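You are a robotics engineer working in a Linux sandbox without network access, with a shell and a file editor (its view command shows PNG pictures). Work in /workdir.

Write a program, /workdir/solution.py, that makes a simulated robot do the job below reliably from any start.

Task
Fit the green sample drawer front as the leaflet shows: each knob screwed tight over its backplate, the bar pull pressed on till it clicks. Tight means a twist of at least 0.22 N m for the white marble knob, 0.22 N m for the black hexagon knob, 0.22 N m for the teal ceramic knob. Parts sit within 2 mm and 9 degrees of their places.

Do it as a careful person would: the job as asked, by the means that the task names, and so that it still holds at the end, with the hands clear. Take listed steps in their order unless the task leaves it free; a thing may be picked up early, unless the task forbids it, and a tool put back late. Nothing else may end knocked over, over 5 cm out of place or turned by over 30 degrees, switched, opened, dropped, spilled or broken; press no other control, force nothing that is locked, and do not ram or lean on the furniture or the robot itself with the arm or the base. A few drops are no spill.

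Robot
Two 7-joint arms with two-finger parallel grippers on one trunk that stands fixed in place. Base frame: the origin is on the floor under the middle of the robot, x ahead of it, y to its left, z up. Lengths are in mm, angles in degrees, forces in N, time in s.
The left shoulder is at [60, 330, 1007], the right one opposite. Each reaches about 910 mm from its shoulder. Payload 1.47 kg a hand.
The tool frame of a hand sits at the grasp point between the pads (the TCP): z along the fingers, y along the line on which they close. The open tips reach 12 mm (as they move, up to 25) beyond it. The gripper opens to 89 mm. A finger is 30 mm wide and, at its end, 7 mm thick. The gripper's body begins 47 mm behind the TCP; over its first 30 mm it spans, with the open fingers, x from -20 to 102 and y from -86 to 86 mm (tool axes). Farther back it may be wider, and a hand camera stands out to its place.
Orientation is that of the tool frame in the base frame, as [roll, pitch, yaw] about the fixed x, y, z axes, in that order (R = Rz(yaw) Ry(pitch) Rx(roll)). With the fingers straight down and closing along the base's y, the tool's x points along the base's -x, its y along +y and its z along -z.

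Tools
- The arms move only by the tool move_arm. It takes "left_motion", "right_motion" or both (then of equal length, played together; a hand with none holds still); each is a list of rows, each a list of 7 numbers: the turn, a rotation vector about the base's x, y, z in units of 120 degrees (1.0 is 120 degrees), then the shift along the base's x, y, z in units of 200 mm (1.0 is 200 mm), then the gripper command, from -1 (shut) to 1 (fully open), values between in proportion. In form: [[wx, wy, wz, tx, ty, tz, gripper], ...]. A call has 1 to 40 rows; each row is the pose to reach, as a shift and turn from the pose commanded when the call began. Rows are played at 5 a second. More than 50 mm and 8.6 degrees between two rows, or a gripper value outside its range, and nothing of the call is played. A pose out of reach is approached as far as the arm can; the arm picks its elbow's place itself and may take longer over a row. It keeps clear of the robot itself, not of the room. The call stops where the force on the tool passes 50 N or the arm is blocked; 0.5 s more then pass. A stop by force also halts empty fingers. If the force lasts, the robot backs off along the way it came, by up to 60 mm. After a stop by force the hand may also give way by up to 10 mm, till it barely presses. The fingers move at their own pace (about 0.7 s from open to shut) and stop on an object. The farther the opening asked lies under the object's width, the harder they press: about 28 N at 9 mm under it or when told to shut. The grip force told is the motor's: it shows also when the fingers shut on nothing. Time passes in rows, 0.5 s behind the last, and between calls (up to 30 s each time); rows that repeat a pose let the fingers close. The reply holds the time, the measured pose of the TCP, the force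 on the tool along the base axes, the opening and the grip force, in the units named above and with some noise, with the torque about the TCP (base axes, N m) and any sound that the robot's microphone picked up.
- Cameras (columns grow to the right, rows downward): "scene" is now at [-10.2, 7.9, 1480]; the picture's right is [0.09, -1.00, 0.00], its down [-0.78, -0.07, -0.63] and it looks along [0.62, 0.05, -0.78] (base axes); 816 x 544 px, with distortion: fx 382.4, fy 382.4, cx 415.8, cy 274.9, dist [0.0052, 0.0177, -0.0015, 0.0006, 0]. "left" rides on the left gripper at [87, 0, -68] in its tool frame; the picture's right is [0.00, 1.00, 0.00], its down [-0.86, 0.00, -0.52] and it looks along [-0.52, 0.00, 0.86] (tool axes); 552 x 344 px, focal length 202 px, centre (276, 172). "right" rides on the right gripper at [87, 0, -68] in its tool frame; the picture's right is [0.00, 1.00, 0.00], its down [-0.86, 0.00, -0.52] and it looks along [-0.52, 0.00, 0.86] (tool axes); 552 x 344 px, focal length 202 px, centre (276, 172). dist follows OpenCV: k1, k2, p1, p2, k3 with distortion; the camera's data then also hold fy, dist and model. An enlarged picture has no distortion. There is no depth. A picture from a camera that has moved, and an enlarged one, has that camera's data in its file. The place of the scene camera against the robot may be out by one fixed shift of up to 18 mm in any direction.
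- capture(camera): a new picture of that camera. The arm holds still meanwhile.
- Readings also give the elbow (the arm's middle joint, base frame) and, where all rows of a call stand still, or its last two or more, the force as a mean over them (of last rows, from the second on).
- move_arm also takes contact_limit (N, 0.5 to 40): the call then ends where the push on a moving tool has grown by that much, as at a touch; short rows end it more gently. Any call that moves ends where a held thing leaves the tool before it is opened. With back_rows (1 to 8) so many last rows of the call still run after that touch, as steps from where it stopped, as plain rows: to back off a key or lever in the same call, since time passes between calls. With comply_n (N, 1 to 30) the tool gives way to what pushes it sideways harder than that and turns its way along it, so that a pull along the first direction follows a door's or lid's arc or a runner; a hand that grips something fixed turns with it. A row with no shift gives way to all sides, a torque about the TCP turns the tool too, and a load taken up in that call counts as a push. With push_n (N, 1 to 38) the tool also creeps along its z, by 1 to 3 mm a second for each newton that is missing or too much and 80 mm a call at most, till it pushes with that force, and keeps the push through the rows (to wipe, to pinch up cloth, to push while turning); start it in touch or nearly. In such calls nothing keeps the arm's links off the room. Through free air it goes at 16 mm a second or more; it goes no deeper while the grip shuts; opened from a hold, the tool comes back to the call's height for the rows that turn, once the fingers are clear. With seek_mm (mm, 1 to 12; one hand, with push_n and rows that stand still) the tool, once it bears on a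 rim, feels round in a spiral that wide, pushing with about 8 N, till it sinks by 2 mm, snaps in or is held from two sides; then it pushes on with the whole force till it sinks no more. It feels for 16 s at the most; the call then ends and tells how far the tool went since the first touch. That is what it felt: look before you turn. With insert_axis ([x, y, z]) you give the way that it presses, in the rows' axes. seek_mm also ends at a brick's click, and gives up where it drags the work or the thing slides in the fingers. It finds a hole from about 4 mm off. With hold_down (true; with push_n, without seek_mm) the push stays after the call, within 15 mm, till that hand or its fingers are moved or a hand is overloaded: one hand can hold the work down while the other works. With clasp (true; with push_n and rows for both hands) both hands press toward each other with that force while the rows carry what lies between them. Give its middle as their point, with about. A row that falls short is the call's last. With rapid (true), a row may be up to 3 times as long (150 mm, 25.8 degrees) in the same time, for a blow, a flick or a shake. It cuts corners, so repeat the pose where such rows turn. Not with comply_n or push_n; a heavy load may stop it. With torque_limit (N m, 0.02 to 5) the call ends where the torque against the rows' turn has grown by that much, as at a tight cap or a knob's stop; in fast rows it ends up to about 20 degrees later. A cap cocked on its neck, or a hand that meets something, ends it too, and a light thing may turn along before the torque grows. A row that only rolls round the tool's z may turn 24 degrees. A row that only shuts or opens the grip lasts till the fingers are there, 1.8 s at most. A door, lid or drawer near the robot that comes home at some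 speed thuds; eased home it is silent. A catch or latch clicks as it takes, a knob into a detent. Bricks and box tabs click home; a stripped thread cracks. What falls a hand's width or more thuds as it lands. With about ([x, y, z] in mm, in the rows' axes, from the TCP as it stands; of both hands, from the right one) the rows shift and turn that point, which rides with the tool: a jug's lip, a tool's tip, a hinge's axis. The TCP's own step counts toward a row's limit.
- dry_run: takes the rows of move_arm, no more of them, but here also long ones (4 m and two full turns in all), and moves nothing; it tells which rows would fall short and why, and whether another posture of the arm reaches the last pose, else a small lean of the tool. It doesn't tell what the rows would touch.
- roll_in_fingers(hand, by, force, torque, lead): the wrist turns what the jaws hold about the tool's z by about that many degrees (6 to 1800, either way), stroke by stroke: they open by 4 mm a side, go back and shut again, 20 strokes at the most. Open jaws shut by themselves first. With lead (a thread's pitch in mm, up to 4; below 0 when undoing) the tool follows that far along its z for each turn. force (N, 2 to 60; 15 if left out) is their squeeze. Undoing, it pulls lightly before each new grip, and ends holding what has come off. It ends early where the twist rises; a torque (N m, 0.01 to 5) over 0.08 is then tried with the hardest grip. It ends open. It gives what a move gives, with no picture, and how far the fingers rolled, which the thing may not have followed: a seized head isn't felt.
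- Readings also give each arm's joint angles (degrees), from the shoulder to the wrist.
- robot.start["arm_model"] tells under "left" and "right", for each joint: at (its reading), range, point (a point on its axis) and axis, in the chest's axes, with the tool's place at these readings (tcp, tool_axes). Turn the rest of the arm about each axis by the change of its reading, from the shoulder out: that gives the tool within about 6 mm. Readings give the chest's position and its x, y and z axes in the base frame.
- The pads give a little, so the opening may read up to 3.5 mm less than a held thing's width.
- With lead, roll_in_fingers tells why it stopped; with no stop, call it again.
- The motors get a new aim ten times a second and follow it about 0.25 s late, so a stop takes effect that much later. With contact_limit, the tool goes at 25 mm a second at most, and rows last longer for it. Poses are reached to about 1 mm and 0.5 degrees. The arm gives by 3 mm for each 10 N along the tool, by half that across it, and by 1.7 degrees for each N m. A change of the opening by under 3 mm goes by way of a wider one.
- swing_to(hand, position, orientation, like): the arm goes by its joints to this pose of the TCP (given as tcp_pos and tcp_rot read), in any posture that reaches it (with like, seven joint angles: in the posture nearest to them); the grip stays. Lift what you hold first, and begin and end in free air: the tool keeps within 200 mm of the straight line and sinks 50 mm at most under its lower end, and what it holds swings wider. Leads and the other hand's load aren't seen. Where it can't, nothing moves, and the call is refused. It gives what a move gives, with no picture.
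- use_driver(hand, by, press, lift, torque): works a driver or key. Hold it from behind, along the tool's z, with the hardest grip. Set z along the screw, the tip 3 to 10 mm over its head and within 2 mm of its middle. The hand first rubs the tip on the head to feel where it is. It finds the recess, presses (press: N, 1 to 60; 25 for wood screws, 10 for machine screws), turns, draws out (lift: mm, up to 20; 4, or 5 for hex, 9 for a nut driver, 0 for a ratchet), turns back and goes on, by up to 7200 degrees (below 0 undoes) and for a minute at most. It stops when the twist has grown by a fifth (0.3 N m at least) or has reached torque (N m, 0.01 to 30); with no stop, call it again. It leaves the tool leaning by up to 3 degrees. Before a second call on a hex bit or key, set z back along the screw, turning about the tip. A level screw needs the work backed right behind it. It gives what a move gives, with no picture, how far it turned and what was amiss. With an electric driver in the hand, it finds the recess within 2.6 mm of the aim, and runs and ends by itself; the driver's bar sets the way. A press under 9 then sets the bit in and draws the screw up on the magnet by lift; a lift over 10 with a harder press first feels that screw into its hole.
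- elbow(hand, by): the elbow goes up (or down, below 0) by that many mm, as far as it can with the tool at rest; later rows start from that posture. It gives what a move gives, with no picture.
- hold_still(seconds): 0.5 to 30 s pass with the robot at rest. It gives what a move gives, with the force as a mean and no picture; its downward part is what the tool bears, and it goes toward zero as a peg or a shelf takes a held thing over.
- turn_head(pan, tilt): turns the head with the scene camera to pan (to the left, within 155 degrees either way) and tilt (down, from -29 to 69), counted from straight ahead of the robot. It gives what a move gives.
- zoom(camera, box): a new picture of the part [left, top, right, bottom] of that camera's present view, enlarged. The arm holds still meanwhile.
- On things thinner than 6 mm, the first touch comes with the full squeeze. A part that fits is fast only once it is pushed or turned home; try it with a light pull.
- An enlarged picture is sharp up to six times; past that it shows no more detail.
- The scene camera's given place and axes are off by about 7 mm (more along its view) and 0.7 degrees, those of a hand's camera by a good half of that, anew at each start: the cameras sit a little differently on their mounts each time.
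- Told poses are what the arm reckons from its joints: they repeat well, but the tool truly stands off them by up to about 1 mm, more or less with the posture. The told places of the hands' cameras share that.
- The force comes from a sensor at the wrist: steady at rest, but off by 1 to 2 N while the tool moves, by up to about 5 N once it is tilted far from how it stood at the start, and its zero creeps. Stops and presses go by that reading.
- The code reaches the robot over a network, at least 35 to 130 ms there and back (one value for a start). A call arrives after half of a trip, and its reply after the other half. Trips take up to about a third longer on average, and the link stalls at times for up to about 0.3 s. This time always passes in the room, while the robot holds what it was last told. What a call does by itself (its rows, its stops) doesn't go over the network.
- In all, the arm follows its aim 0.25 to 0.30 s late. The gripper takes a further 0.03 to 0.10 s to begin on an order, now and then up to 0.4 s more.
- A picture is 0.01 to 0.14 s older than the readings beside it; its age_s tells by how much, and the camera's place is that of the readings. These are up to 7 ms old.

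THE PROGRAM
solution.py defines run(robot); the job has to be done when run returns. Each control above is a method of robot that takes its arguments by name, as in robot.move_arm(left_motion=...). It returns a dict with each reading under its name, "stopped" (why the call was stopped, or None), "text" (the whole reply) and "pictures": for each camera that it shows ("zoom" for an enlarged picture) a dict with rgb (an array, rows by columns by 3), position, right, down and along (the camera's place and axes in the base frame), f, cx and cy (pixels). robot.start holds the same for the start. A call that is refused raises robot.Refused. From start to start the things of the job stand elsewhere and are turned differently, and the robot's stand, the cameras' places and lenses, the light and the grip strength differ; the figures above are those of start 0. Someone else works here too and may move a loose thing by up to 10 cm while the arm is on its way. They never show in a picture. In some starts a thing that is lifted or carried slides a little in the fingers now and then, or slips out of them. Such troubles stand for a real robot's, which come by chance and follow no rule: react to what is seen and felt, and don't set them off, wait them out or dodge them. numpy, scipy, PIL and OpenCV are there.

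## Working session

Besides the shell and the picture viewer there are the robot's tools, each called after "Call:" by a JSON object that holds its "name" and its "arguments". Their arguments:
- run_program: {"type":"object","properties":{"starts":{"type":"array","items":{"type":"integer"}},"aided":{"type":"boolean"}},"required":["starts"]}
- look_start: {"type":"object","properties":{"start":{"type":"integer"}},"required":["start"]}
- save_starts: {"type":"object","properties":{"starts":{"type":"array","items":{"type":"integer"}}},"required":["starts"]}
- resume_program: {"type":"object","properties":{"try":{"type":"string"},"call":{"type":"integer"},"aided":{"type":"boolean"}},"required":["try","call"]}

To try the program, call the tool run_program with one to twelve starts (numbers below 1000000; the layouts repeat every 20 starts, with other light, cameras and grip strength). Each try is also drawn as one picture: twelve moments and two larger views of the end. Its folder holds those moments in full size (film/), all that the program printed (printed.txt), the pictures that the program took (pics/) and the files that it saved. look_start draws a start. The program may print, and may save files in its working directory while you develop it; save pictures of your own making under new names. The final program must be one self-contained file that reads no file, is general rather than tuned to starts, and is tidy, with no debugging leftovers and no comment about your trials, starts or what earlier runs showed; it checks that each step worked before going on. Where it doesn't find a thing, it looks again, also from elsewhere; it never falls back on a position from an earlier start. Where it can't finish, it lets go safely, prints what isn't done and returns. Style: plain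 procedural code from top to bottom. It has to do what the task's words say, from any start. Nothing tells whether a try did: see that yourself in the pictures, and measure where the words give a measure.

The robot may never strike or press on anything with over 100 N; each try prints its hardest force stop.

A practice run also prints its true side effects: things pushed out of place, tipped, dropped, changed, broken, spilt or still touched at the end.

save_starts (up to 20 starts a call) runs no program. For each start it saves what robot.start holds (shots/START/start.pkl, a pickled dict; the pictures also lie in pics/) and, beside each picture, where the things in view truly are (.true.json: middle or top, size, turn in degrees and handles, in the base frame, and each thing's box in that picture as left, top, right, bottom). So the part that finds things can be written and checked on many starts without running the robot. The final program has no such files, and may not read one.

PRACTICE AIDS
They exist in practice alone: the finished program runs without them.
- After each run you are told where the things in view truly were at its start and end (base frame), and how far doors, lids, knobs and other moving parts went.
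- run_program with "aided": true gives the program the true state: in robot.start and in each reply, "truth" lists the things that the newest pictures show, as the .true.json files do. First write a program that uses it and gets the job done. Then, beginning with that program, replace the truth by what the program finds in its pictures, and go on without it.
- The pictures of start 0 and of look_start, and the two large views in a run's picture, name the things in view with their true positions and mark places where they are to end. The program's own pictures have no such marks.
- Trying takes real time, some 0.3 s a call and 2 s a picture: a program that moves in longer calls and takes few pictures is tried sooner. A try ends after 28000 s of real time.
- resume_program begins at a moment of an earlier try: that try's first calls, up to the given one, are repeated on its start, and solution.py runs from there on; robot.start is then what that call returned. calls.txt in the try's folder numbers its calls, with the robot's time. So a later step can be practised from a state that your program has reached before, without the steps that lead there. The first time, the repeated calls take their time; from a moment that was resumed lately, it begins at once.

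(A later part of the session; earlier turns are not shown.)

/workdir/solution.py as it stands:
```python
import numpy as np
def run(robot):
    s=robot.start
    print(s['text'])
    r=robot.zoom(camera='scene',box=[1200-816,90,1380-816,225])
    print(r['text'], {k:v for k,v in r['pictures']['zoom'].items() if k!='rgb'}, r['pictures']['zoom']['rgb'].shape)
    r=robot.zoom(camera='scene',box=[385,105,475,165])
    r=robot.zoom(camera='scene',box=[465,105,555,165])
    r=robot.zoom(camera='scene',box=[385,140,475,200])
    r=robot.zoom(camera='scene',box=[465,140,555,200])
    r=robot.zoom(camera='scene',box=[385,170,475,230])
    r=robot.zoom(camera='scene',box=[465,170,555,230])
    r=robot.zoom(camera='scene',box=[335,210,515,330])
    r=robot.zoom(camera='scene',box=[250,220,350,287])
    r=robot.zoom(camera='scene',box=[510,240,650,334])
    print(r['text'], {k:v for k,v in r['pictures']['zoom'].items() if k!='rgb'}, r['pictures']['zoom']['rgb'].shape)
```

Call:
{"name": "run_program", "arguments": {"starts": [1]}}

```text
start 1: the program ran to its end; ended at 1 s after 10 calls; force stops 0; side effects: none; picture: runs/002_start1/film.png
truly, at the start (base frame, mm): round brass backplate middle [660.0, 253.0, 757.0], turned -90.0 degrees; stepped nickel backplate middle [654.0, 403.0, 757.0], turned -93.0 degrees; copper octagon backplate middle [661.0, 324.0, 757.0], turned -95.0 degrees; white marble knob middle [632.0, -368.0, 755.0], turned -128.0 degrees; black hexagon knob middle [569.0, -461.0, 756.0], turned 12.0 degrees; teal ceramic knob middle [662.0, -297.0, 756.0], turned -61.0 degrees; brass bar pull middle [496.0, -272.0, 756.0], turned 131.0 degrees
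truly, at the end (base frame, mm): round brass backplate middle [660.0, 253.0, 757.0], turned -90.0 degrees; stepped nickel backplate middle [654.0, 403.0, 757.0], turned -93.0 degrees; copper octagon backplate middle [661.0, 324.0, 757.0], turned -95.0 degrees; white marble knob middle [632.0, -368.0, 755.0], turned -128.0 degrees; black hexagon knob middle [569.0, -461.0, 756.0], turned 12.0 degrees; teal ceramic knob middle [662.0, -297.0, 756.0], turned -61.0 degrees; brass bar pull middle [496.0, -272.0, 756.0], turned 131.0 degrees
time: 0.0
left_tcp_pos: [285.2, 518.7, 1067.5]
left_tcp_rot: [-180.0, 0.0, 180.0]
left_force: [0.0, 0.0, 0.0]
left_moment: [0.0, 0.0, 0.0]
left_opening: 88.8
left_finger_force: 0.0
left_joint angles: [-45.5, -36.4, 3.9, 132.4, 2.3, 83.9, 137.4]
left_elbow: [-29.8, 233.9, 1274.0]
right_tcp_pos: [396.7, -238.2, 1083.3]
right_tcp_rot: [180.0, 0.0, 180.0]
right_force: [0.0, 0.0, 0.0]
right_moment: [0.0, 0.0, 0.0]
right_opening: 88.8
right_finger_force: 0.1
right_joint angles: [76.6, -38.8, -42.6, 120.6, -25.1, 90.0, -139.0]
right_elbow: [59.1, -488.0, 1260.0]
chest position: [0.2, 0.1, 1006.9]
chest axes: [[1.0, -0.0002, 0.0], [0.0002, 1.0, 0.0], [0.0, 0.0, 1.0]]
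head pan, tilt: [2.5, 50.6]
4.03 times; it has an f, cx and cy of its own {'position': array([  -9. ,    4. , 1481.2]), 'right': array([ 0.0429, -0.9991,  0.    ]), 'down': array([-0.7715, -0.0331, -0.6353]), 'along': array([ 0.6347,  0.0273, -0.7722]), 'f': 1553.7, 'cx': 173.9, 'cy': 742.3, 'age_s': 0.032} (542, 816, 3)
5.77 times; it has an f, cx and cy of its own {'position': array([  -9. ,    4. , 1481.2]), 'right': array([ 0.0429, -0.9991,  0.    ]), 'down': array([-0.7715, -0.0331, -0.6353]), 'along': array([ 0.6347,  0.0273, -0.7722]), 'f': 2221.3, 'cx': -534.8, 'cy': 200.6, 'age_s': 0.047} (542, 816, 3)
```

```bash
cd /workdir; ls -R runs/002_start1; cat runs/002_start1/calls.txt
```

```text
runs/002_start1:
calls.txt
film
film.png
pics
printed.txt
solution.py

runs/002_start1/film:
00_0s.png
01_0s.png
02_0s.png
03_0s.png
04_0s.png
05_0s.png
06_1s.png
07_1s.png
08_1s.png
09_1s.png
10_1s.png
11_1s.png

runs/002_start1/pics:
000_left.json
000_left.png
000_right.json
000_right.png
000_scene.json
000_scene.png
001_zoom.json
001_zoom.png
002_zoom.json
002_zoom.png
003_zoom.json
003_zoom.png
004_zoom.json
004_zoom.png
005_zoom.json
005_zoom.png
006_zoom.json
006_zoom.png
007_zoom.json
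007_zoom.png
008_zoom.json
008_zoom.png
009_zoom.json
009_zoom.png
010_zoom.json
010_zoom.png
1 0.1 s zoom
2 0.2 s zoom
3 0.3 s zoom
4 0.4 s zoom
5 0.5 s zoom
6 0.6 s zoom
7 0.7 s zoom
8 0.8 s zoom
9 0.9 s zoom
10 1.0 s zoom
```

View /workdir/runs/002_start1/pics/001_zoom.png

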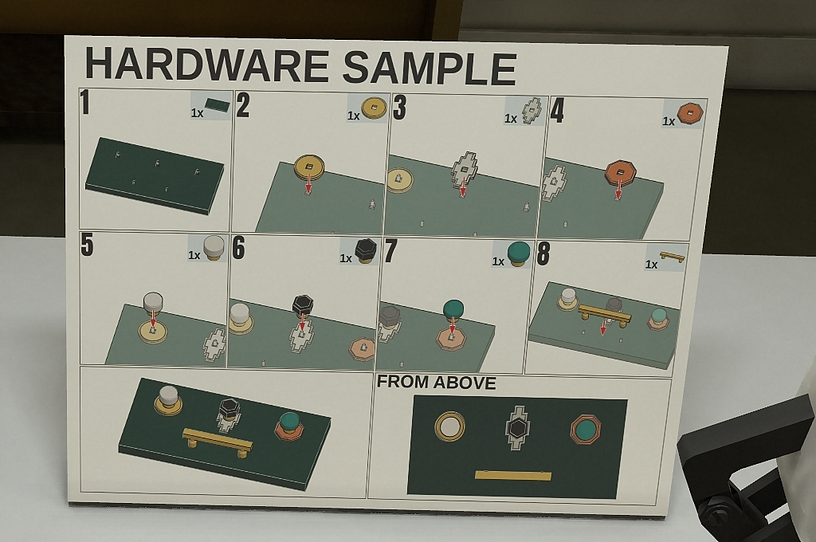

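View /workdir/runs/002_start1/pics/008_zoom.png

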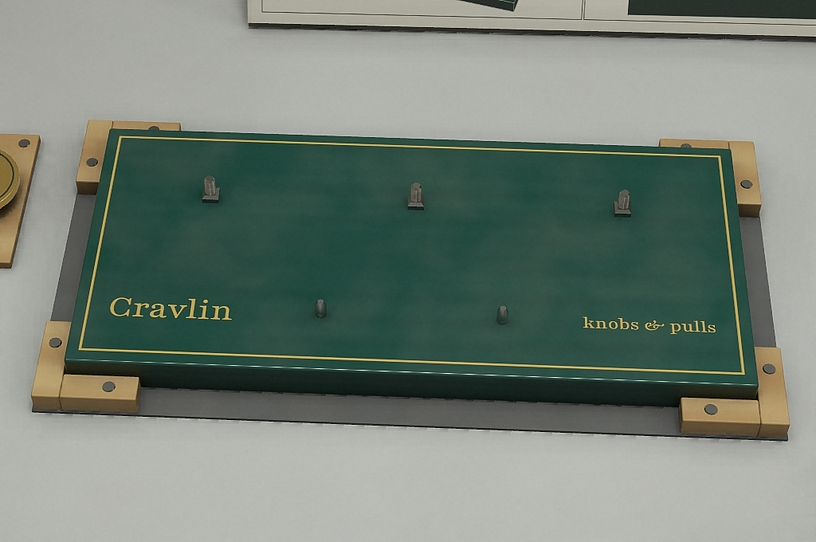

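View /workdir/runs/002_start1/pics/009_zoom.png

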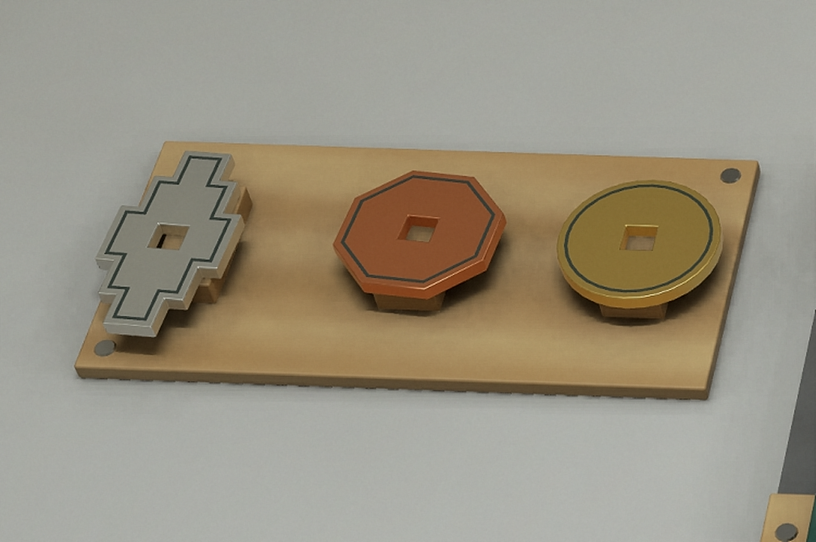

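View /workdir/runs/002_start1/pics/010_zoom.png

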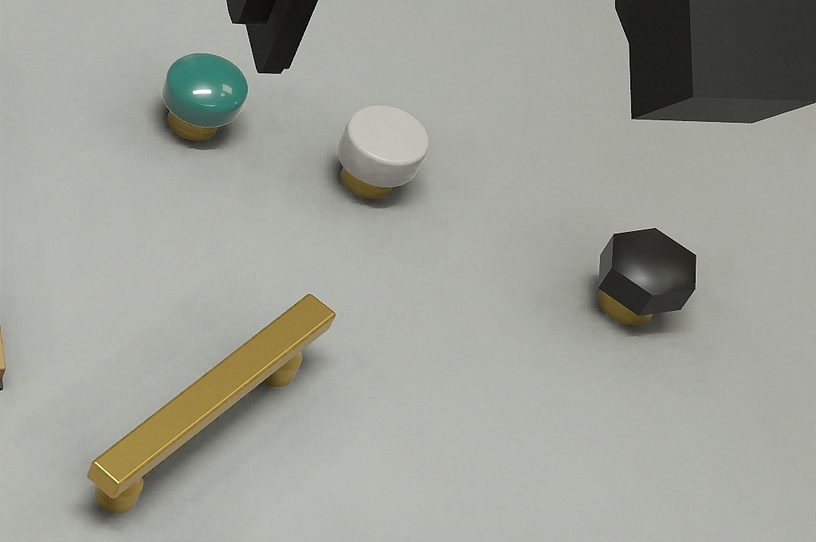

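View /workdir/runs/002_start1/film.png

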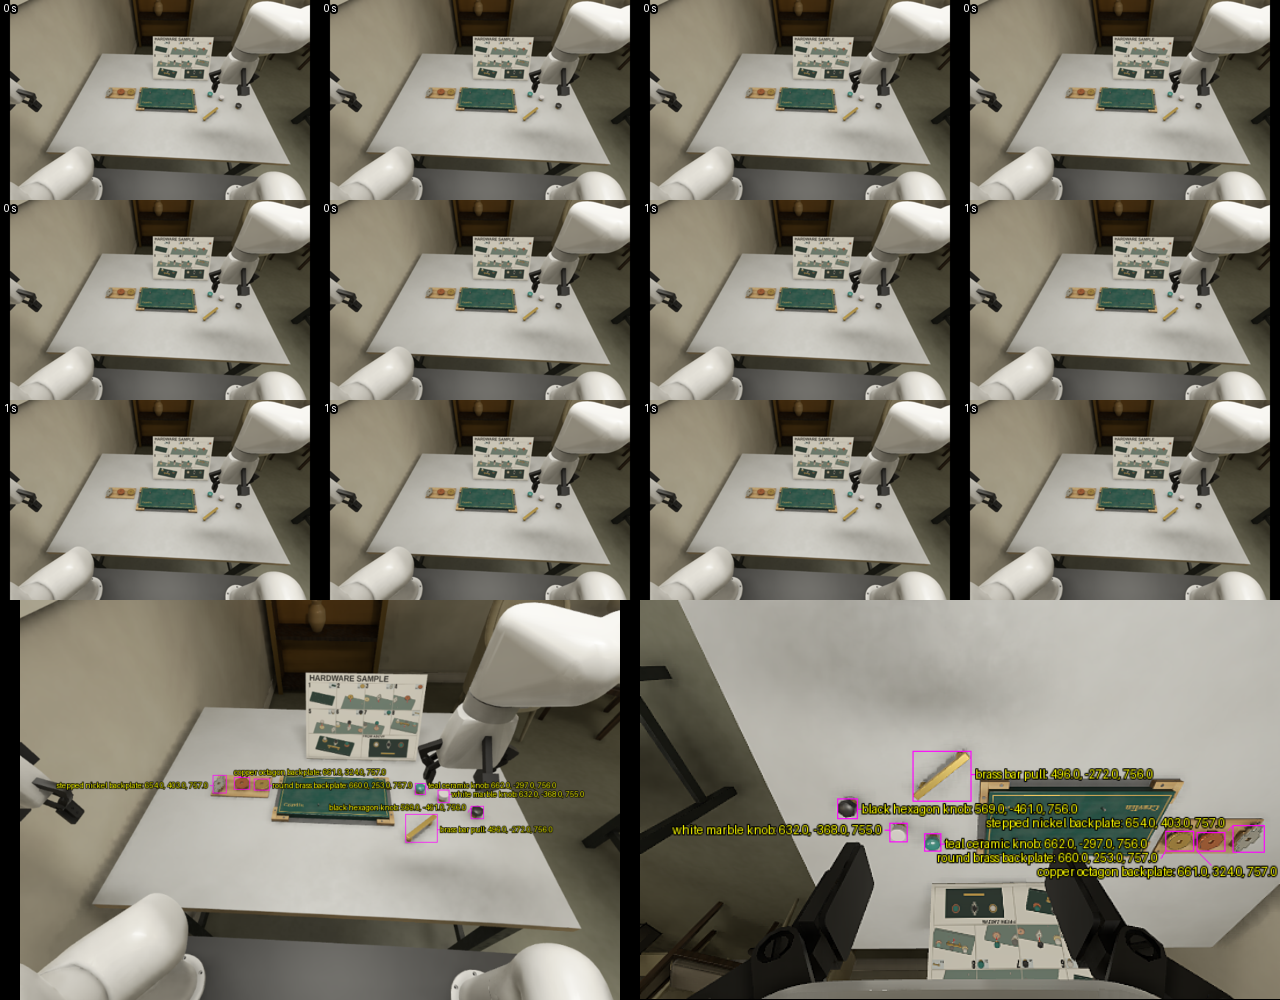

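```bash
cd /workdir; python3 -c "
from PIL import Image
W=Image.new('RGB',(1632,1632))
for j in range(6):
    W.paste(Image.open(f'runs/002_start1/pics/00{j+2}_zoom.png'),((j%2)*816,(j//2)*544))
W.save('/tmp/leaf.png')
import pickle,numpy as np,cv2
W=Image.new('RGB',(1632,1400))
for i in range(20):
    im=Image.open(f'shots/{i}/pics/000_scene.png')
    W.paste(im.crop((250,20,600,320)).resize((326,350)),((i%5)*326,(i//5)*350))
W.save('/tmp/leafs.png')
"
```

```text
(no output)
```

View /tmp/leaf.png

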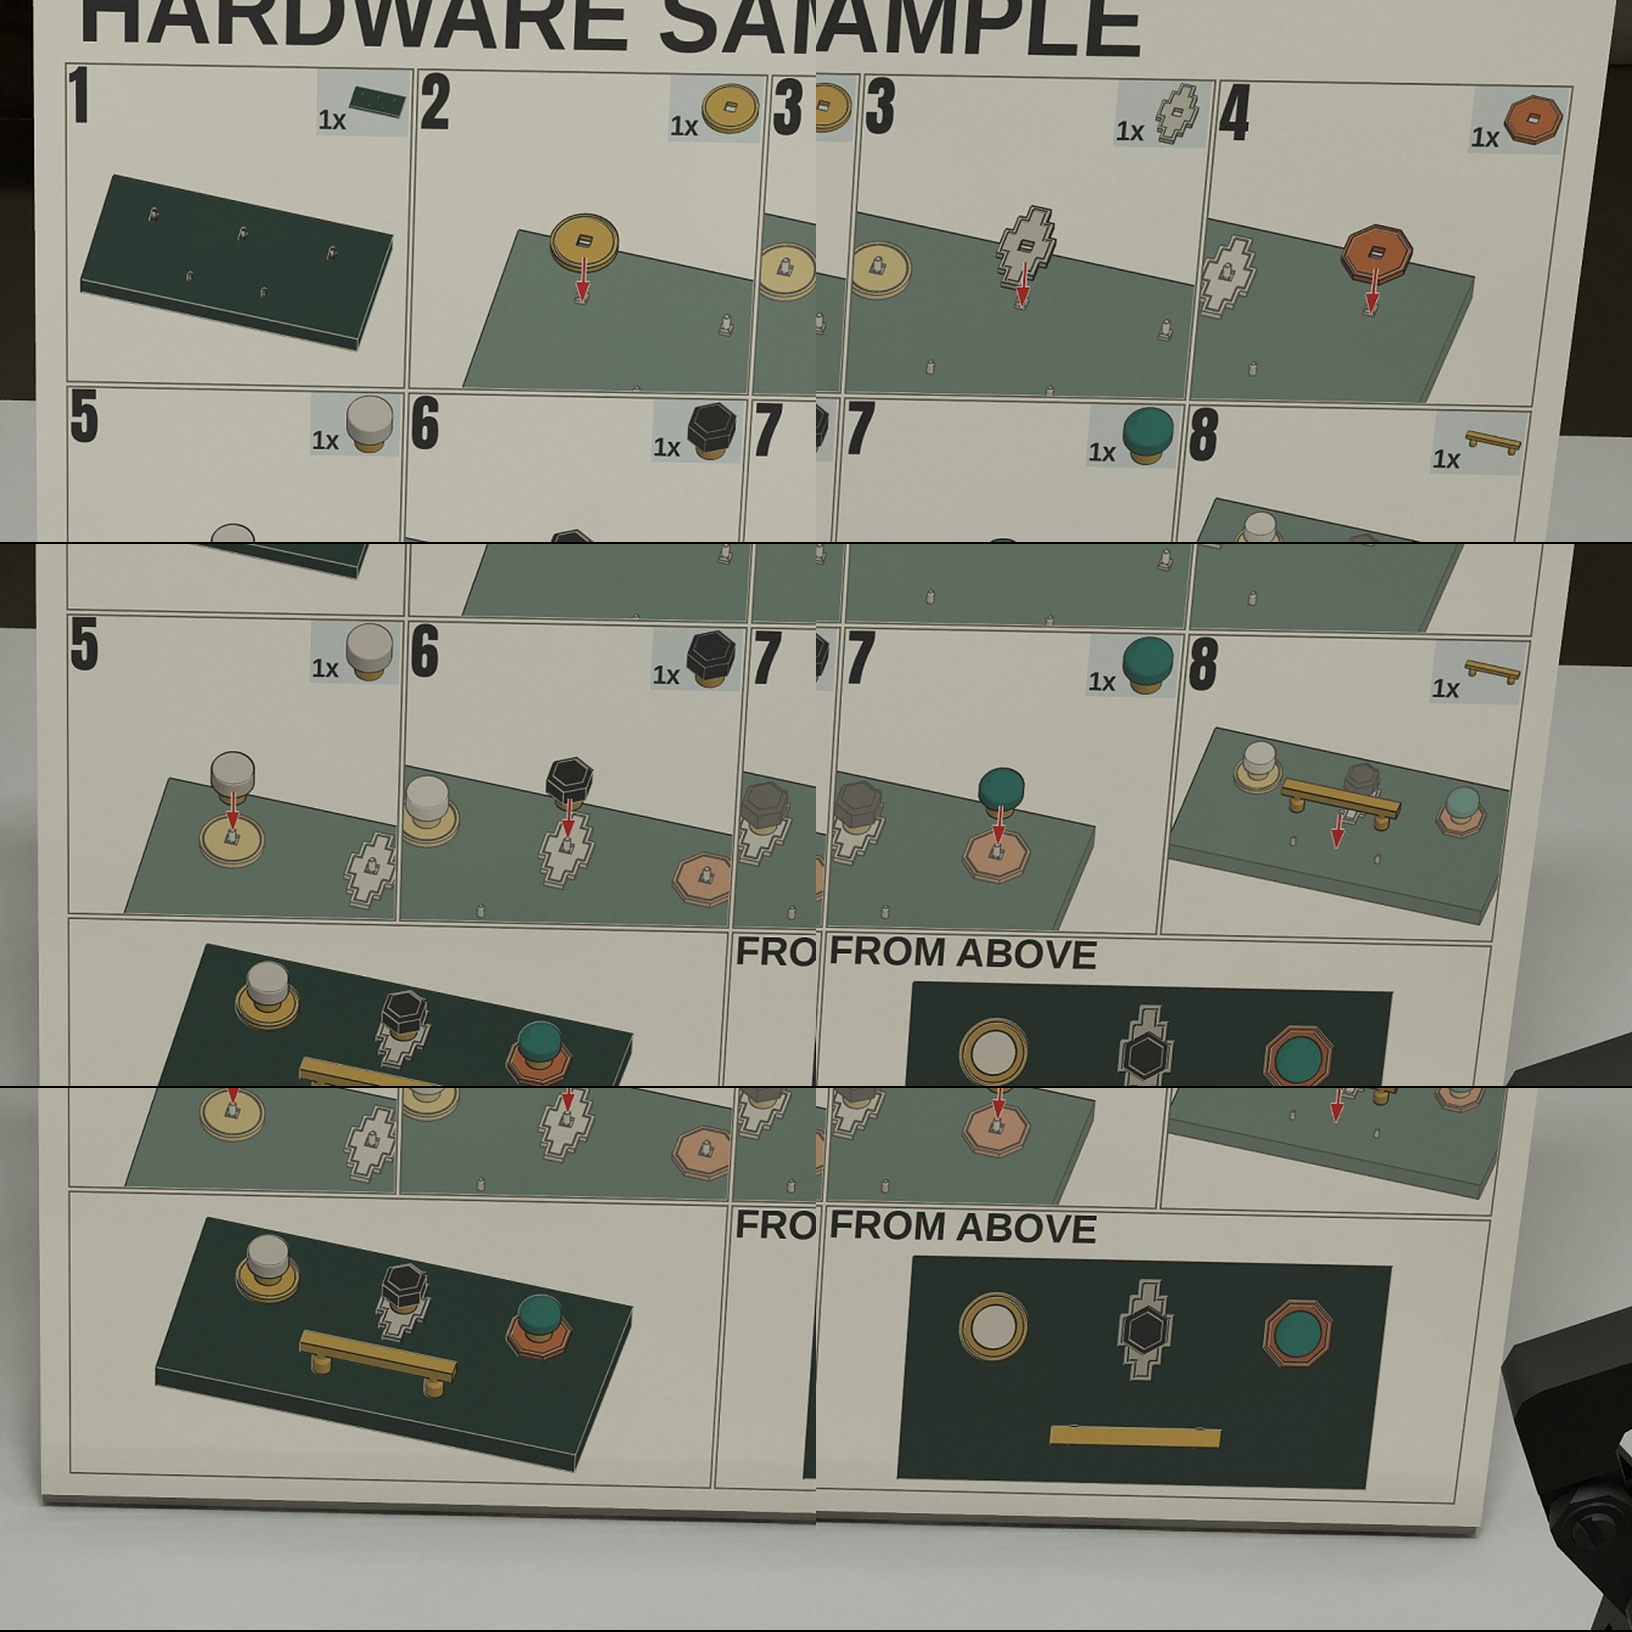

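View /tmp/leafs.png

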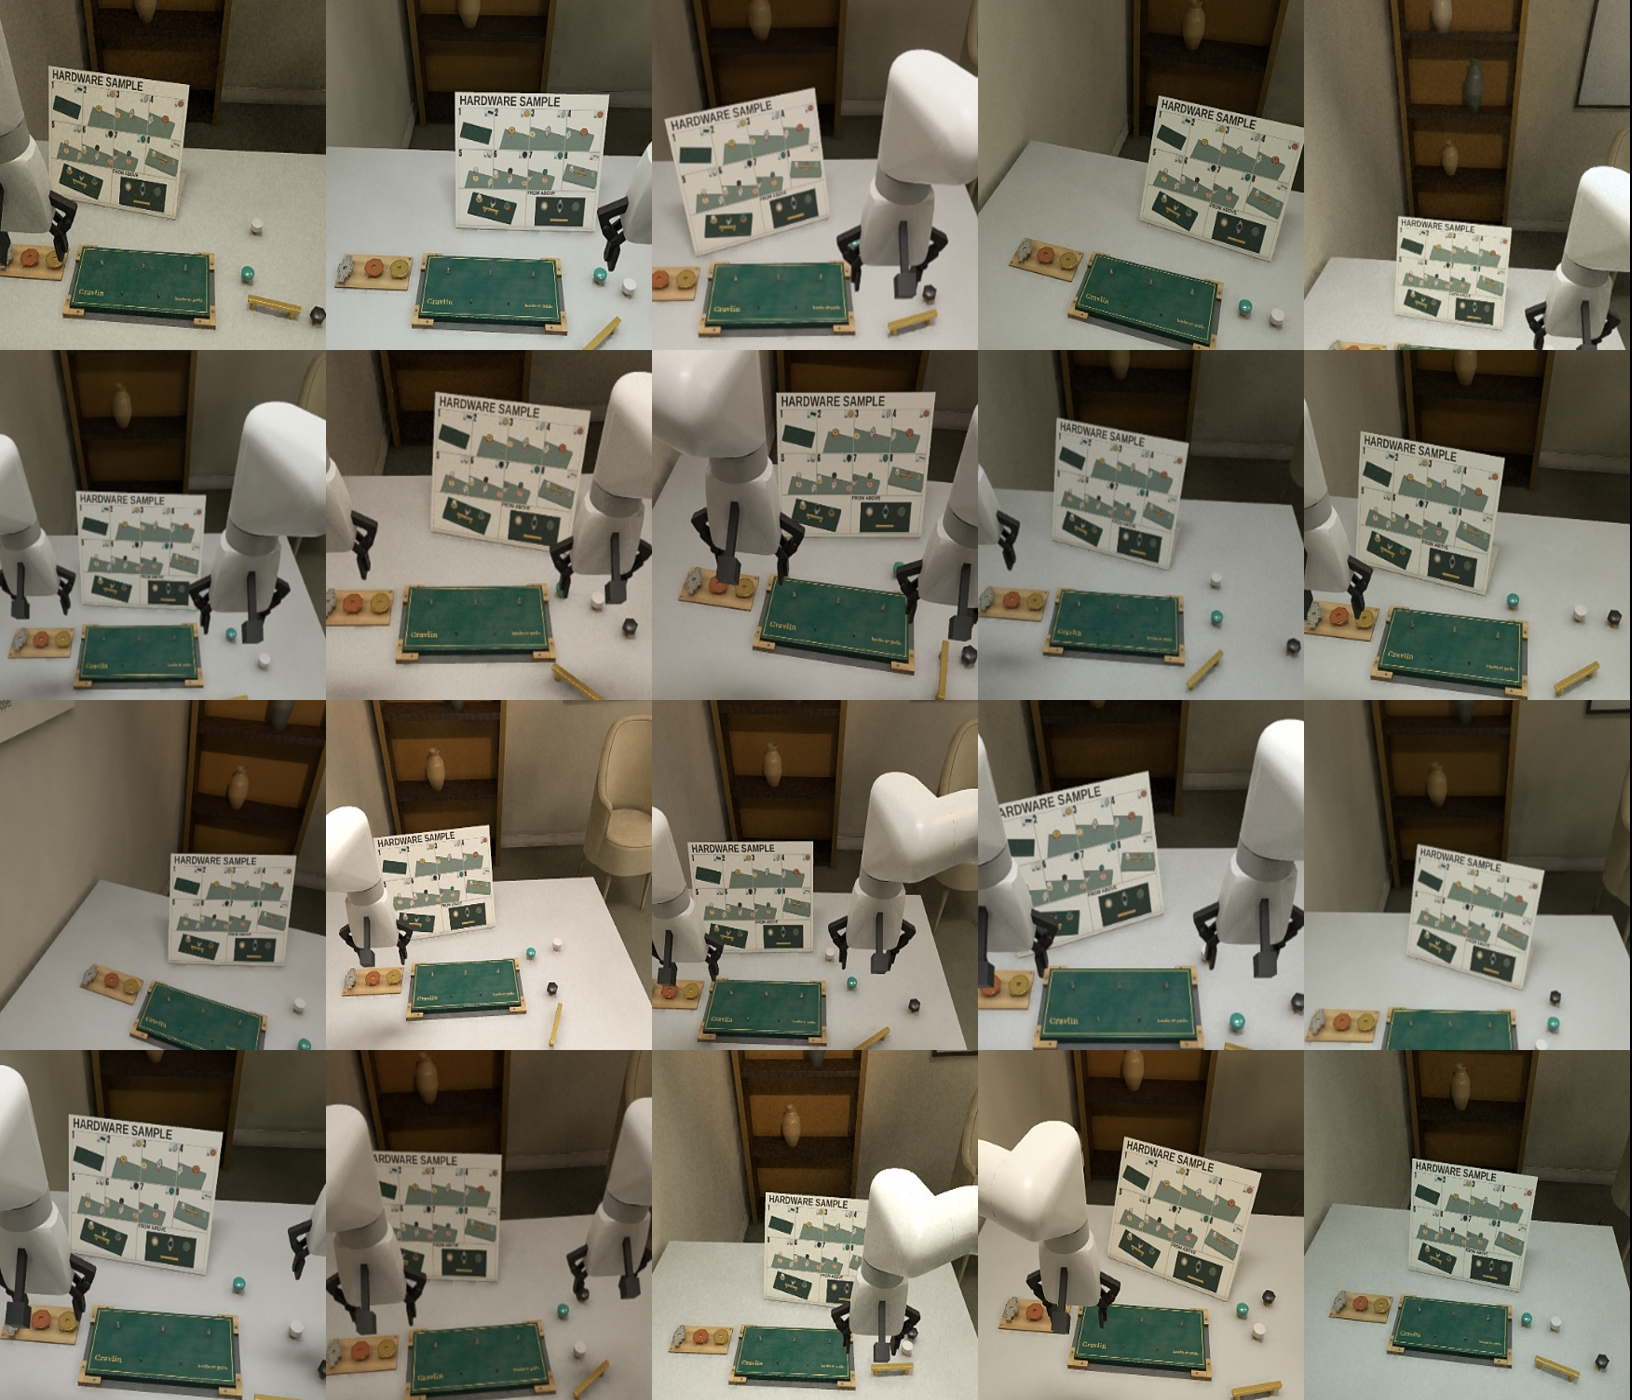

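```bash
mkdir -p /workdir/dev; cd /workdir; cat > dev/kin.py <<'E'
import numpy as np, pickle
from scipy.spatial.transform import Rotation as Rot
from scipy.optimize import least_squares
def fk(m,q):
    R=np.eye(3);t=np.zeros(3);pts=[]
    for a,p,q0,qi in zip(m['axis'],m['point'],m['at'],q):
        a=np.array(a);a=a/np.linalg.norm(a);p=np.array(p)
        pts.append(R@p+t)
        Ri=Rot.from_rotvec(a*np.radians(qi-q0)).as_matrix()
        t=t+R@(p-Ri@p);R=R@Ri
    return R@np.array(m['tcp'])+t+[0,0,1007], R@np.array(m['tool_axes']).T, np.array(pts)+[0,0,1007]
def ik(m,p,R,q0):
    def f(q):
        P,Q,_=fk(m,q)
        return np.r_[P-p,Rot.from_matrix(Q@R.T).as_rotvec()*300,(q-q0)*0.002]
    rg=np.array(m['range'])
    r=least_squares(f,q0,bounds=(rg[:,0],rg[:,1]))
    return r.x,np.linalg.norm(r.fun[:6])
def down(yaw): return Rot.from_euler('xyz',[180,0,yaw],degrees=True).as_matrix()
if __name__=='__main__':
    s=pickle.load(open('/workdir/shots/0/start.pkl','rb'))
    np.set_printoptions(precision=1,suppress=True)
    for h,sg in(('left',1),('right',-1)):
        m=s['arm_model'][h]
        print(h,fk(m,[0,0,0,90,0,90,0]))
        for z in (780,800,850,900):
          for r in (650,700,710,720,730):
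            q,e=ik(m,np.array([60+r,330*sg,z]),down(0),np.array([0,30,0,120,0,90,0.]))
            print(z,r,q,round(e,1))
E
python3 dev/kin.py
python3 - <<'E'
import pickle
for i in range(20):
    s=pickle.load(open(f'/workdir/shots/{i}/start.pkl','rb'))
    print(i,s['left_joint angles'],s['right_joint angles'])
E
```

```text
left (array([ 531.1,  330.1, 1130.7]), array([[ 1., -0.,  0.],
       [-0., -1.,  0.],
       [ 0., -0., -1.]]), array([[  60. ,  330. , 1007. ],
       [  60. ,  330. , 1007. ],
       [  60. ,  330. , 1300. ],
       [ 112.5,  330. , 1300. ],
       [ 455. ,  330. , 1377.5],
       [ 455. ,  330. , 1377.5],
       [ 531. ,  330.1, 1280.5]]))
780 650 [ 0.  47.5  0.  78.6  0.  53.9  0. ] 0.0
780 700 [ 0.  60.8  0.  54.7 -0.  64.5  0. ] 0.0
780 710 [ 0.  64.8  0.  47.4 -0.  67.8  0. ] 0.0
780 720 [ 0.  70.6  0.  36.7 -0.  72.7  0. ] 0.0
780 730 [-0.  78.2  0.1 22.9 -0.1 78.4  0. ] 4.1
800 650 [ 0.  45.7  0.  78.2  0.  56.   0. ] 0.0
800 700 [ 0.  59.3  0.  54.1 -0.  66.6  0. ] 0.0
800 710 [ 0.  63.4  0.  46.6 -0.  70.   0. ] 0.0
800 720 [ 0.  69.6  0.  35.2 -0.  75.1  0. ] 0.0
800 730 [-0.  76.4  0.1 22.9 -0.1 80.1  0. ] 4.8
850 650 [ 0. 42.  0. 76.  0. 62.  0.] 0.0
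850 700 [ 0.  56.7  0.  50.5 -0.  72.8  0. ] 0.0
850 710 [ 0.  61.6  0.  41.7 -0.  76.7  0. ] 0.0
850 720 [-0.  71.9  0.2 22.9 -0.2 85.1  0. ] 1.0
850 730 [-0.  72.1  0.1 22.9 -0.1 84.   0. ] 8.5
900 650 [ 0.  39.5  0.  72.   0.  68.6  0. ] 0.0
900 700 [ 0.  56.6  0.  42.6 -0.  80.9  0. ] 0.0
900 710 [-0.  67.4  0.1 23.  -0.1 89.6  0. ] 0.2
900 720 [-0.  67.6  0.1 22.9 -0.1 88.5  0. ] 7.6
900 730 [-0.  67.9  0.2 22.9 -0.2 87.4  0. ] 15.1
right (array([ 531. , -329.9, 1130.7]), array([[ 1., -0.,  0.],
       [-0., -1., -0.],
       [ 0.,  0., -1.]]), array([[  60. , -330. , 1007. ],
       [  60. , -330. , 1007. ],
       [  60. , -330. , 1300. ],
       [ 112.5, -330. , 1300. ],
       [ 455. , -330. , 1377.5],
       [ 455. , -330. , 1377.5],
       [ 531. , -330. , 1280.5]]))
780 650 [-0.  47.6 -0.  78.5  0.  53.9 -0. ] 0.0
780 700 [-0.  60.8 -0.  54.6  0.  64.6 -0. ] 0.0
780 710 [-0.  64.9 -0.  47.2  0.  67.9 -0. ] 0.0
780 720 [ 0.  70.8 -0.  36.4  0.  72.8 -0. ] 0.0
780 730 [ 0.1 78.2 -0.3 22.9  0.3 78.4 -0.1] 4.3
800 650 [-0.  45.8 -0.  78.1  0.  56.1 -0. ] 0.0
800 700 [-0.  59.4 -0.  54.   0.  66.7 -0. ] 0.0
800 710 [-0.  63.5 -0.  46.4  0.  70.1 -0. ] 0.0
800 720 [ 0.  69.8 -0.  34.9  0.  75.3 -0. ] 0.0
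800 730 [ 0.  76.4 -0.3 22.9  0.3 80.1 -0.1] 4.9
850 650 [-0.  42.1 -0.  76.   0.  62.  -0. ] 0.0
850 700 [-0.  56.8 -0.  50.3  0.  72.9 -0. ] 0.0
850 710 [-0.  61.7 -0.  41.5  0.  76.8 -0. ] 0.0
850 720 [ 0.1 71.9 -0.3 22.9  0.3 85.1 -0.1] 1.1
850 730 [ 0.  72.1 -0.3 22.9  0.3 83.9 -0.1] 8.7
900 650 [-0.  39.5 -0.  71.9  0.  68.6 -0. ] 0.0
900 700 [-0.  56.6 -0.  42.4  0.  81.  -0. ] 0.0
900 710 [ 0.1 67.4 -0.3 22.9  0.3 89.6 -0.1] 0.3
900 720 [ 0.  67.6 -0.3 22.9  0.3 88.5 -0.1] 7.8
900 730 [ 0.  67.8 -0.3 22.9  0.3 87.4 -0.1] 15.2
0 [64.7, -35.7, -36.7, 124.2, -20.5, 86.0, -145.0] [-34.4, 8.3, -3.4, 104.2, 0.5, 67.4, 142.0]
1 [-45.5, -36.4, 3.9, 132.4, 2.3, 83.9, 137.4] [76.6, -38.8, -42.6, 120.6, -25.1, 90.0, -139.0]
2 [-53.6, -15.2, 8.1, 123.6, 2.2, 71.4, 133.5] [83.1, -20.7, -50.0, 118.0, -16.2, 76.2, -141.0]
3 [-56.4, -15.3, 0.7, 116.6, 0.1, 78.6, 124.2] [-63.8, -17.7, 28.5, 115.9, 8.4, 79.9, 141.9]
4 [-17.1, -17.7, -28.9, 120.9, -8.8, 74.8, 137.5] [85.1, -23.2, -49.9, 113.5, -17.8, 82.3, -139.9]
5 [86.7, -31.0, -62.6, 119.5, -28.0, 77.5, -145.6] [59.3, -26.3, -21.7, 121.1, -9.5, 83.7, -139.3]
6 [70.3, -22.4, -47.9, 117.2, -16.7, 78.7, -152.1] [92.5, -30.8, -64.0, 121.2, -28.4, 75.3, -140.1]
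7 [39.1, -17.3, -14.7, 119.6, -4.4, 77.2, -154.0] [52.8, -9.3, -24.1, 121.3, -4.1, 67.2, -149.4]
8 [73.2, -23.9, -64.1, 114.6, -22.0, 77.2, -163.7] [-48.7, -15.6, 10.4, 116.5, 2.8, 78.8, 140.8]
9 [72.7, -34.8, -54.0, 124.9, -28.1, 78.7, -149.9] [-48.2, -15.2, 9.4, 112.2, 2.5, 82.8, 140.7]
10 [-16.2, -17.8, -29.3, 118.1, -8.9, 77.8, 137.5] [-33.7, 8.0, -2.0, 103.2, 0.3, 68.8, 144.2]
11 [120.4, -30.3, -91.3, 106.8, -31.5, 74.8, -142.1] [-52.5, -15.3, 8.3, 113.3, 2.2, 81.8, 135.1]
12 [76.2, -32.0, -57.3, 125.6, -27.5, 74.8, -149.0] [35.9, -6.7, -6.4, 110.9, -0.8, 75.8, -150.2]
13 [38.0, -21.9, -16.3, 126.8, -6.3, 74.5, -155.6] [82.8, -23.0, -50.2, 120.9, -18.1, 75.0, -140.3]
14 [-43.6, -36.4, -2.5, 132.8, -1.5, 83.6, 134.6] [-16.8, 7.9, -24.1, 95.4, 3.3, 77.4, 138.7]
15 [36.9, -24.8, -17.0, 129.2, -7.3, 74.8, -156.6] [-63.3, 32.8, 86.3, 104.4, -33.8, 76.0, -148.4]
16 [49.3, -9.6, -20.4, 116.7, -3.4, 72.3, -149.8] [80.2, -21.2, -68.7, 118.1, -20.9, 71.2, -160.1]
17 [-28.4, -14.8, -19.1, 128.0, -5.3, 66.2, 135.2] [25.5, -3.8, 5.4, 111.6, 0.4, 72.0, -149.2]
18 [39.2, -14.1, -14.0, 124.7, -3.7, 69.0, -153.2] [-12.9, 8.3, -29.8, 97.8, 4.3, 75.0, 136.5]
19 [-56.7, -15.2, 7.1, 113.0, 1.9, 82.0, 129.8] [-35.4, 7.9, -2.2, 102.5, 0.3, 69.6, 142.3]
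```

```bash
cd /workdir; cat > dev/lib0.py <<'E'
import numpy as np, json, pickle
from scipy.spatial.transform import Rotation as Rot
np.set_printoptions(precision=2,suppress=True,linewidth=160)
S={}
def init(robot):
    S['r']=robot.start; S['grip']={'left':1.0,'right':1.0}
def pose(h):
    r=S['r']; return np.array(r[h+'_tcp_pos'],float),Rot.from_euler('xyz',r[h+'_tcp_rot'],degrees=True).as_matrix()
def down(yaw,pitch=0): return Rot.from_euler('xyz',[180,pitch,yaw],degrees=True).as_matrix()
def gcmd(w): return float(np.clip(w/89*2-1,-1,1))
def brief(h,tag=''):
    r=S['r']; print(tag,'t',r['time'],r[h+'_tcp_pos'],r[h+'_tcp_rot'],'F',r[h+'_force'],'M',r[h+'_moment'],'o',r[h+'_opening'],r[h+'_finger_force'],'stop',r['stopped'],'|',[l for l in r['text'].split('\n') if not l.startswith(('left_','right_','chest','head','time'))])
def move(robot,h,p=None,R=None,w=None,step=40,hold=0,**kw):
    p0,R0=pose(h)
    if w is not None: S['grip'][h]=gcmd(w)
    d=np.zeros(3) if p is None else np.array(p,float)-p0
    rv=np.zeros(3) if R is None else np.degrees(Rot.from_matrix(R@R0.T).as_rotvec())
    n=int(max(1,np.ceil(np.linalg.norm(d)/step),np.ceil(np.linalg.norm(rv)/8)))
    n=min(n,40-hold)
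    rows=[[*(rv*k/n/120),*(d*k/n/200),S['grip'][h]] for k in list(range(1,n+1))+[n]*hold]
    S['r']=robot.move_arm(**{h+'_motion':[[float(x) for x in r] for r in rows]},**kw)
    return S['r']
def swing(robot,h,p,R,like=None):
    kw={} if like is None else {'like':like}
    S['r']=robot.swing_to(hand=h,position=[float(x) for x in p],orientation=[float(x) for x in Rot.from_matrix(R).as_euler('xyz',degrees=True)],**kw)
    return S['r']
def campose(h):
    p,R=pose(h)
    a=np.radians(31.1)
    return p+R@[87,0,-68],R@np.array([[0,1,0],[-np.cos(a),0,-np.sin(a)],[-np.sin(a),0,np.cos(a)]]).T
def zoom_at(robot,h,P,half):
    c,Rc=campose(h); v=Rc.T@(np.array(P)-c); u=202.4*v[:2]/v[2]+[276,172]
    hh=max(half*202.4/v[2],344/12); hw=hh*552/344
    u=np.clip(u,[hw,hh],[552-hw,344-hh])
    return robot.zoom(camera=h,box=[float(u[0]-hw),float(u[1]-hh),float(u[0]+hw),float(u[1]+hh)])
E
cat > dev/e1.py <<'E'
def run(robot):
    init(robot)
    print(robot.start.get('truth'))
    r=swing(robot,'left',[450,330,950],down(0),like=[0,0,0,120,0,60,0]); print(r['text'],list(r['pictures']) if 'pictures' in r else None)
    r=swing(robot,'right',[450,-400,950],down(0),like=[0,0,0,120,0,60,0]); print(r['text'])
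    r=move(robot,'left',[400,200,800],down(0)); print(r['text'],list(r.get('pictures',[])))
    for w in (89,70,55,45,35,25,15,0):
        move(robot,'left',[400,200,772],down(0),w=w,hold=3); brief('left','above %d'%w)
        move(robot,'left',[400,200,745],step=2,contact_limit=3); brief('left','touch')
        move(robot,'left',[400,200,775]); 
    move(robot,'left',[400,200,860],w=89)
    robot.capture(camera='scene')
    for P,yaw in (([647,115,800],0),([647,115,800],-90),([647,115,800],90),([570,48,800],0),([570,48,800],90),([660,253,800],0),([660,253,800],-90),([661,324,800],0),([654,403,800],0)):
        move(robot,'left',[P[0],P[1],815],down(yaw)); brief('left','look')
        zoom_at(robot,'left',[P[0],P[1],765],30 if P[1]>200 else 10)
    robot.capture(camera='left')
    move(robot,'left',[500,400,950],down(0))
    for P in ([632,-368,755],[569,-461,756],[662,-297,756],[496,-272,756]):
        move(robot,'right',[P[0],P[1],810],down(0)); brief('right','look')
        zoom_at(robot,'right',P,30 if P[0]>500 else 60)
    print(S['r'].get('truth'))
E
cat dev/lib0.py dev/e1.py > solution.py
```

```text
(no output)
```

Call:
{"name": "run_program", "arguments": {"starts": [1], "aided": true}}

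```text
start 1: the program ran to its end; ended at 86 s after 57 calls; force stops 0; side effects: none; picture: runs/003_start1/film.png
truly, at the start (base frame, mm): round brass backplate middle [660.0, 253.0, 757.0], turned -90.0 degrees; stepped nickel backplate middle [654.0, 403.0, 757.0], turned -93.0 degrees; copper octagon backplate middle [661.0, 324.0, 757.0], turned -95.0 degrees; white marble knob middle [632.0, -368.0, 755.0], turned -128.0 degrees; black hexagon knob middle [569.0, -461.0, 756.0], turned 12.0 degrees; teal ceramic knob middle [662.0, -297.0, 756.0], turned -61.0 degrees; brass bar pull middle [496.0, -272.0, 756.0], turned 131.0 degrees
truly, at the end (base frame, mm): round brass backplate middle [660.0, 253.0, 757.0], turned -90.0 degrees; stepped nickel backplate middle [654.0, 403.0, 757.0], turned -93.0 degrees; copper octagon backplate middle [661.0, 324.0, 757.0], turned -95.0 degrees; black hexagon knob middle [569.0, -461.0, 756.0], turned 12.0 degrees; teal ceramic knob middle [662.0, -297.0, 756.0], turned -61.0 degrees; brass bar pull middle [496.0, -272.0, 756.0], turned 131.0 degrees; sample drawer front middle [615.0, 0.0, 761.0], turned -90.0 degrees; leaflet middle [912.0, -99.0, 873.0], turned -89.0 degrees
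ow a turn about the tool's z of: [120.0, -280.0]"]
look t 72.8 [660.8, 324.2, 814.9] [179.8, 0.1, 0.0] F [0.2, -0.2, 0.0] M [0.05, 0.03, -0.01] o 88.8 0.1 stop None | ["left joints allow a turn about the tool's z of: [200.0, -200.0]"]
look t 74.0 [653.8, 403.0, 815.2] [-180.0, -0.4, 0.0] F [0.1, 0.1, -0.1] M [0.0, 0.02, 0.0] o 88.8 0.0 stop None | ["left joints allow a turn about the tool's z of: [200.0, -210.0]"]
look t 78.9 [631.9, -367.7, 811.1] [179.8, 0.0, 0.1] F [0.0, -0.1, 0.2] M [0.02, 0.01, 0.01] o 88.8 0.1 stop None | ["right joints allow a turn about the tool's z of: [210.0, -200.0]"]
look t 81.0 [569.4, -460.5, 808.2] [-179.7, 0.0, -0.1] F [-0.1, -0.2, -0.1] M [0.03, -0.01, 0.02] o 88.8 0.0 stop None | ["right joints allow a turn about the tool's z of: [230.0, -200.0]"]
look t 83.5 [661.7, -298.1, 811.1] [179.8, 0.0, -0.1] F [0.0, 0.0, 0.0] M [0.01, 0.01, 0.01] o 88.8 0.1 stop None | ["right joints allow a turn about the tool's z of: [200.0, -210.0]"]
look t 86.1 [496.6, -271.7, 810.2] [179.8, 0.0, -0.1] F [0.0, 0.0, -0.1] M [0.0, 0.0, 0.02] o 88.8 0.0 stop None | ["right joints allow a turn about the tool's z of: [170.0, -190.0]"]
[{'name': 'round brass backplate', 'centre': [660.0, 253.0, 757.0], 'size': [52.0, 52.0, 5.0], 'yaw': -90.0, 'tilt': 0, 'foot_top_z': [755.0, 760.0]}, {'name': 'stepped nickel backplate', 'centre': [654.0, 403.0, 757.0], 'size': [40.0, 76.0, 5.0], 'yaw': -93.0, 'tilt': 0, 'foot_top_z': [755.0, 760.0]}, {'name': 'copper octagon backplate', 'centre': [661.0, 324.0, 757.0], 'size': [50.0, 50.0, 5.0], 'yaw': -95.0, 'tilt': 0, 'foot_top_z': [755.0, 760.0]}, {'name': 'white marble knob', 'centre': [632.0, -368.0, 755.0], 'size': [34.0, 34.0, 31.0], 'yaw': -128.0, 'tilt': 0, 'foot_top_z': [740.0, 771.0]}, {'name': 'black hexagon knob', 'centre':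 [569.0, -461.0, 756.0], 'size': [37.0, 32.0, 32.0], 'yaw': 12.0, 'tilt': 0, 'foot_top_z': [740.0, 772.0]}, {'name': 'teal ceramic knob', 'centre': [662.0, -297.0, 756.0], 'size': [35.0, 35.0, 33.0], 'yaw': -61.0, 'tilt': 0, 'foot_top_z': [740.0, 773.0]}, {'name': 'brass bar pull', 'centre': [496.0, -272.0, 756.0], 'size': [130.0, 16.0, 33.0], 'yaw': 131.0, 'tilt': 0, 'foot_top_z': [740.0, 773.0]}, {'name': 'sample drawer front', 'centre': [615.0, 0.0, 761.0], 'size': [360.0, 170.0, 38.0], 'yaw': -90.0, 'tilt': 0, 'foot_top_z': [742.0, 779.0]}, {'name': 'leaflet', 'centre': [912.0, -99.0, 873.0], 'size': [420.0, 193.0, 265.0], 'yaw': -89.0, 'tilt': 0, 'foot_top_z': [740.0, 1005.0]}]
```

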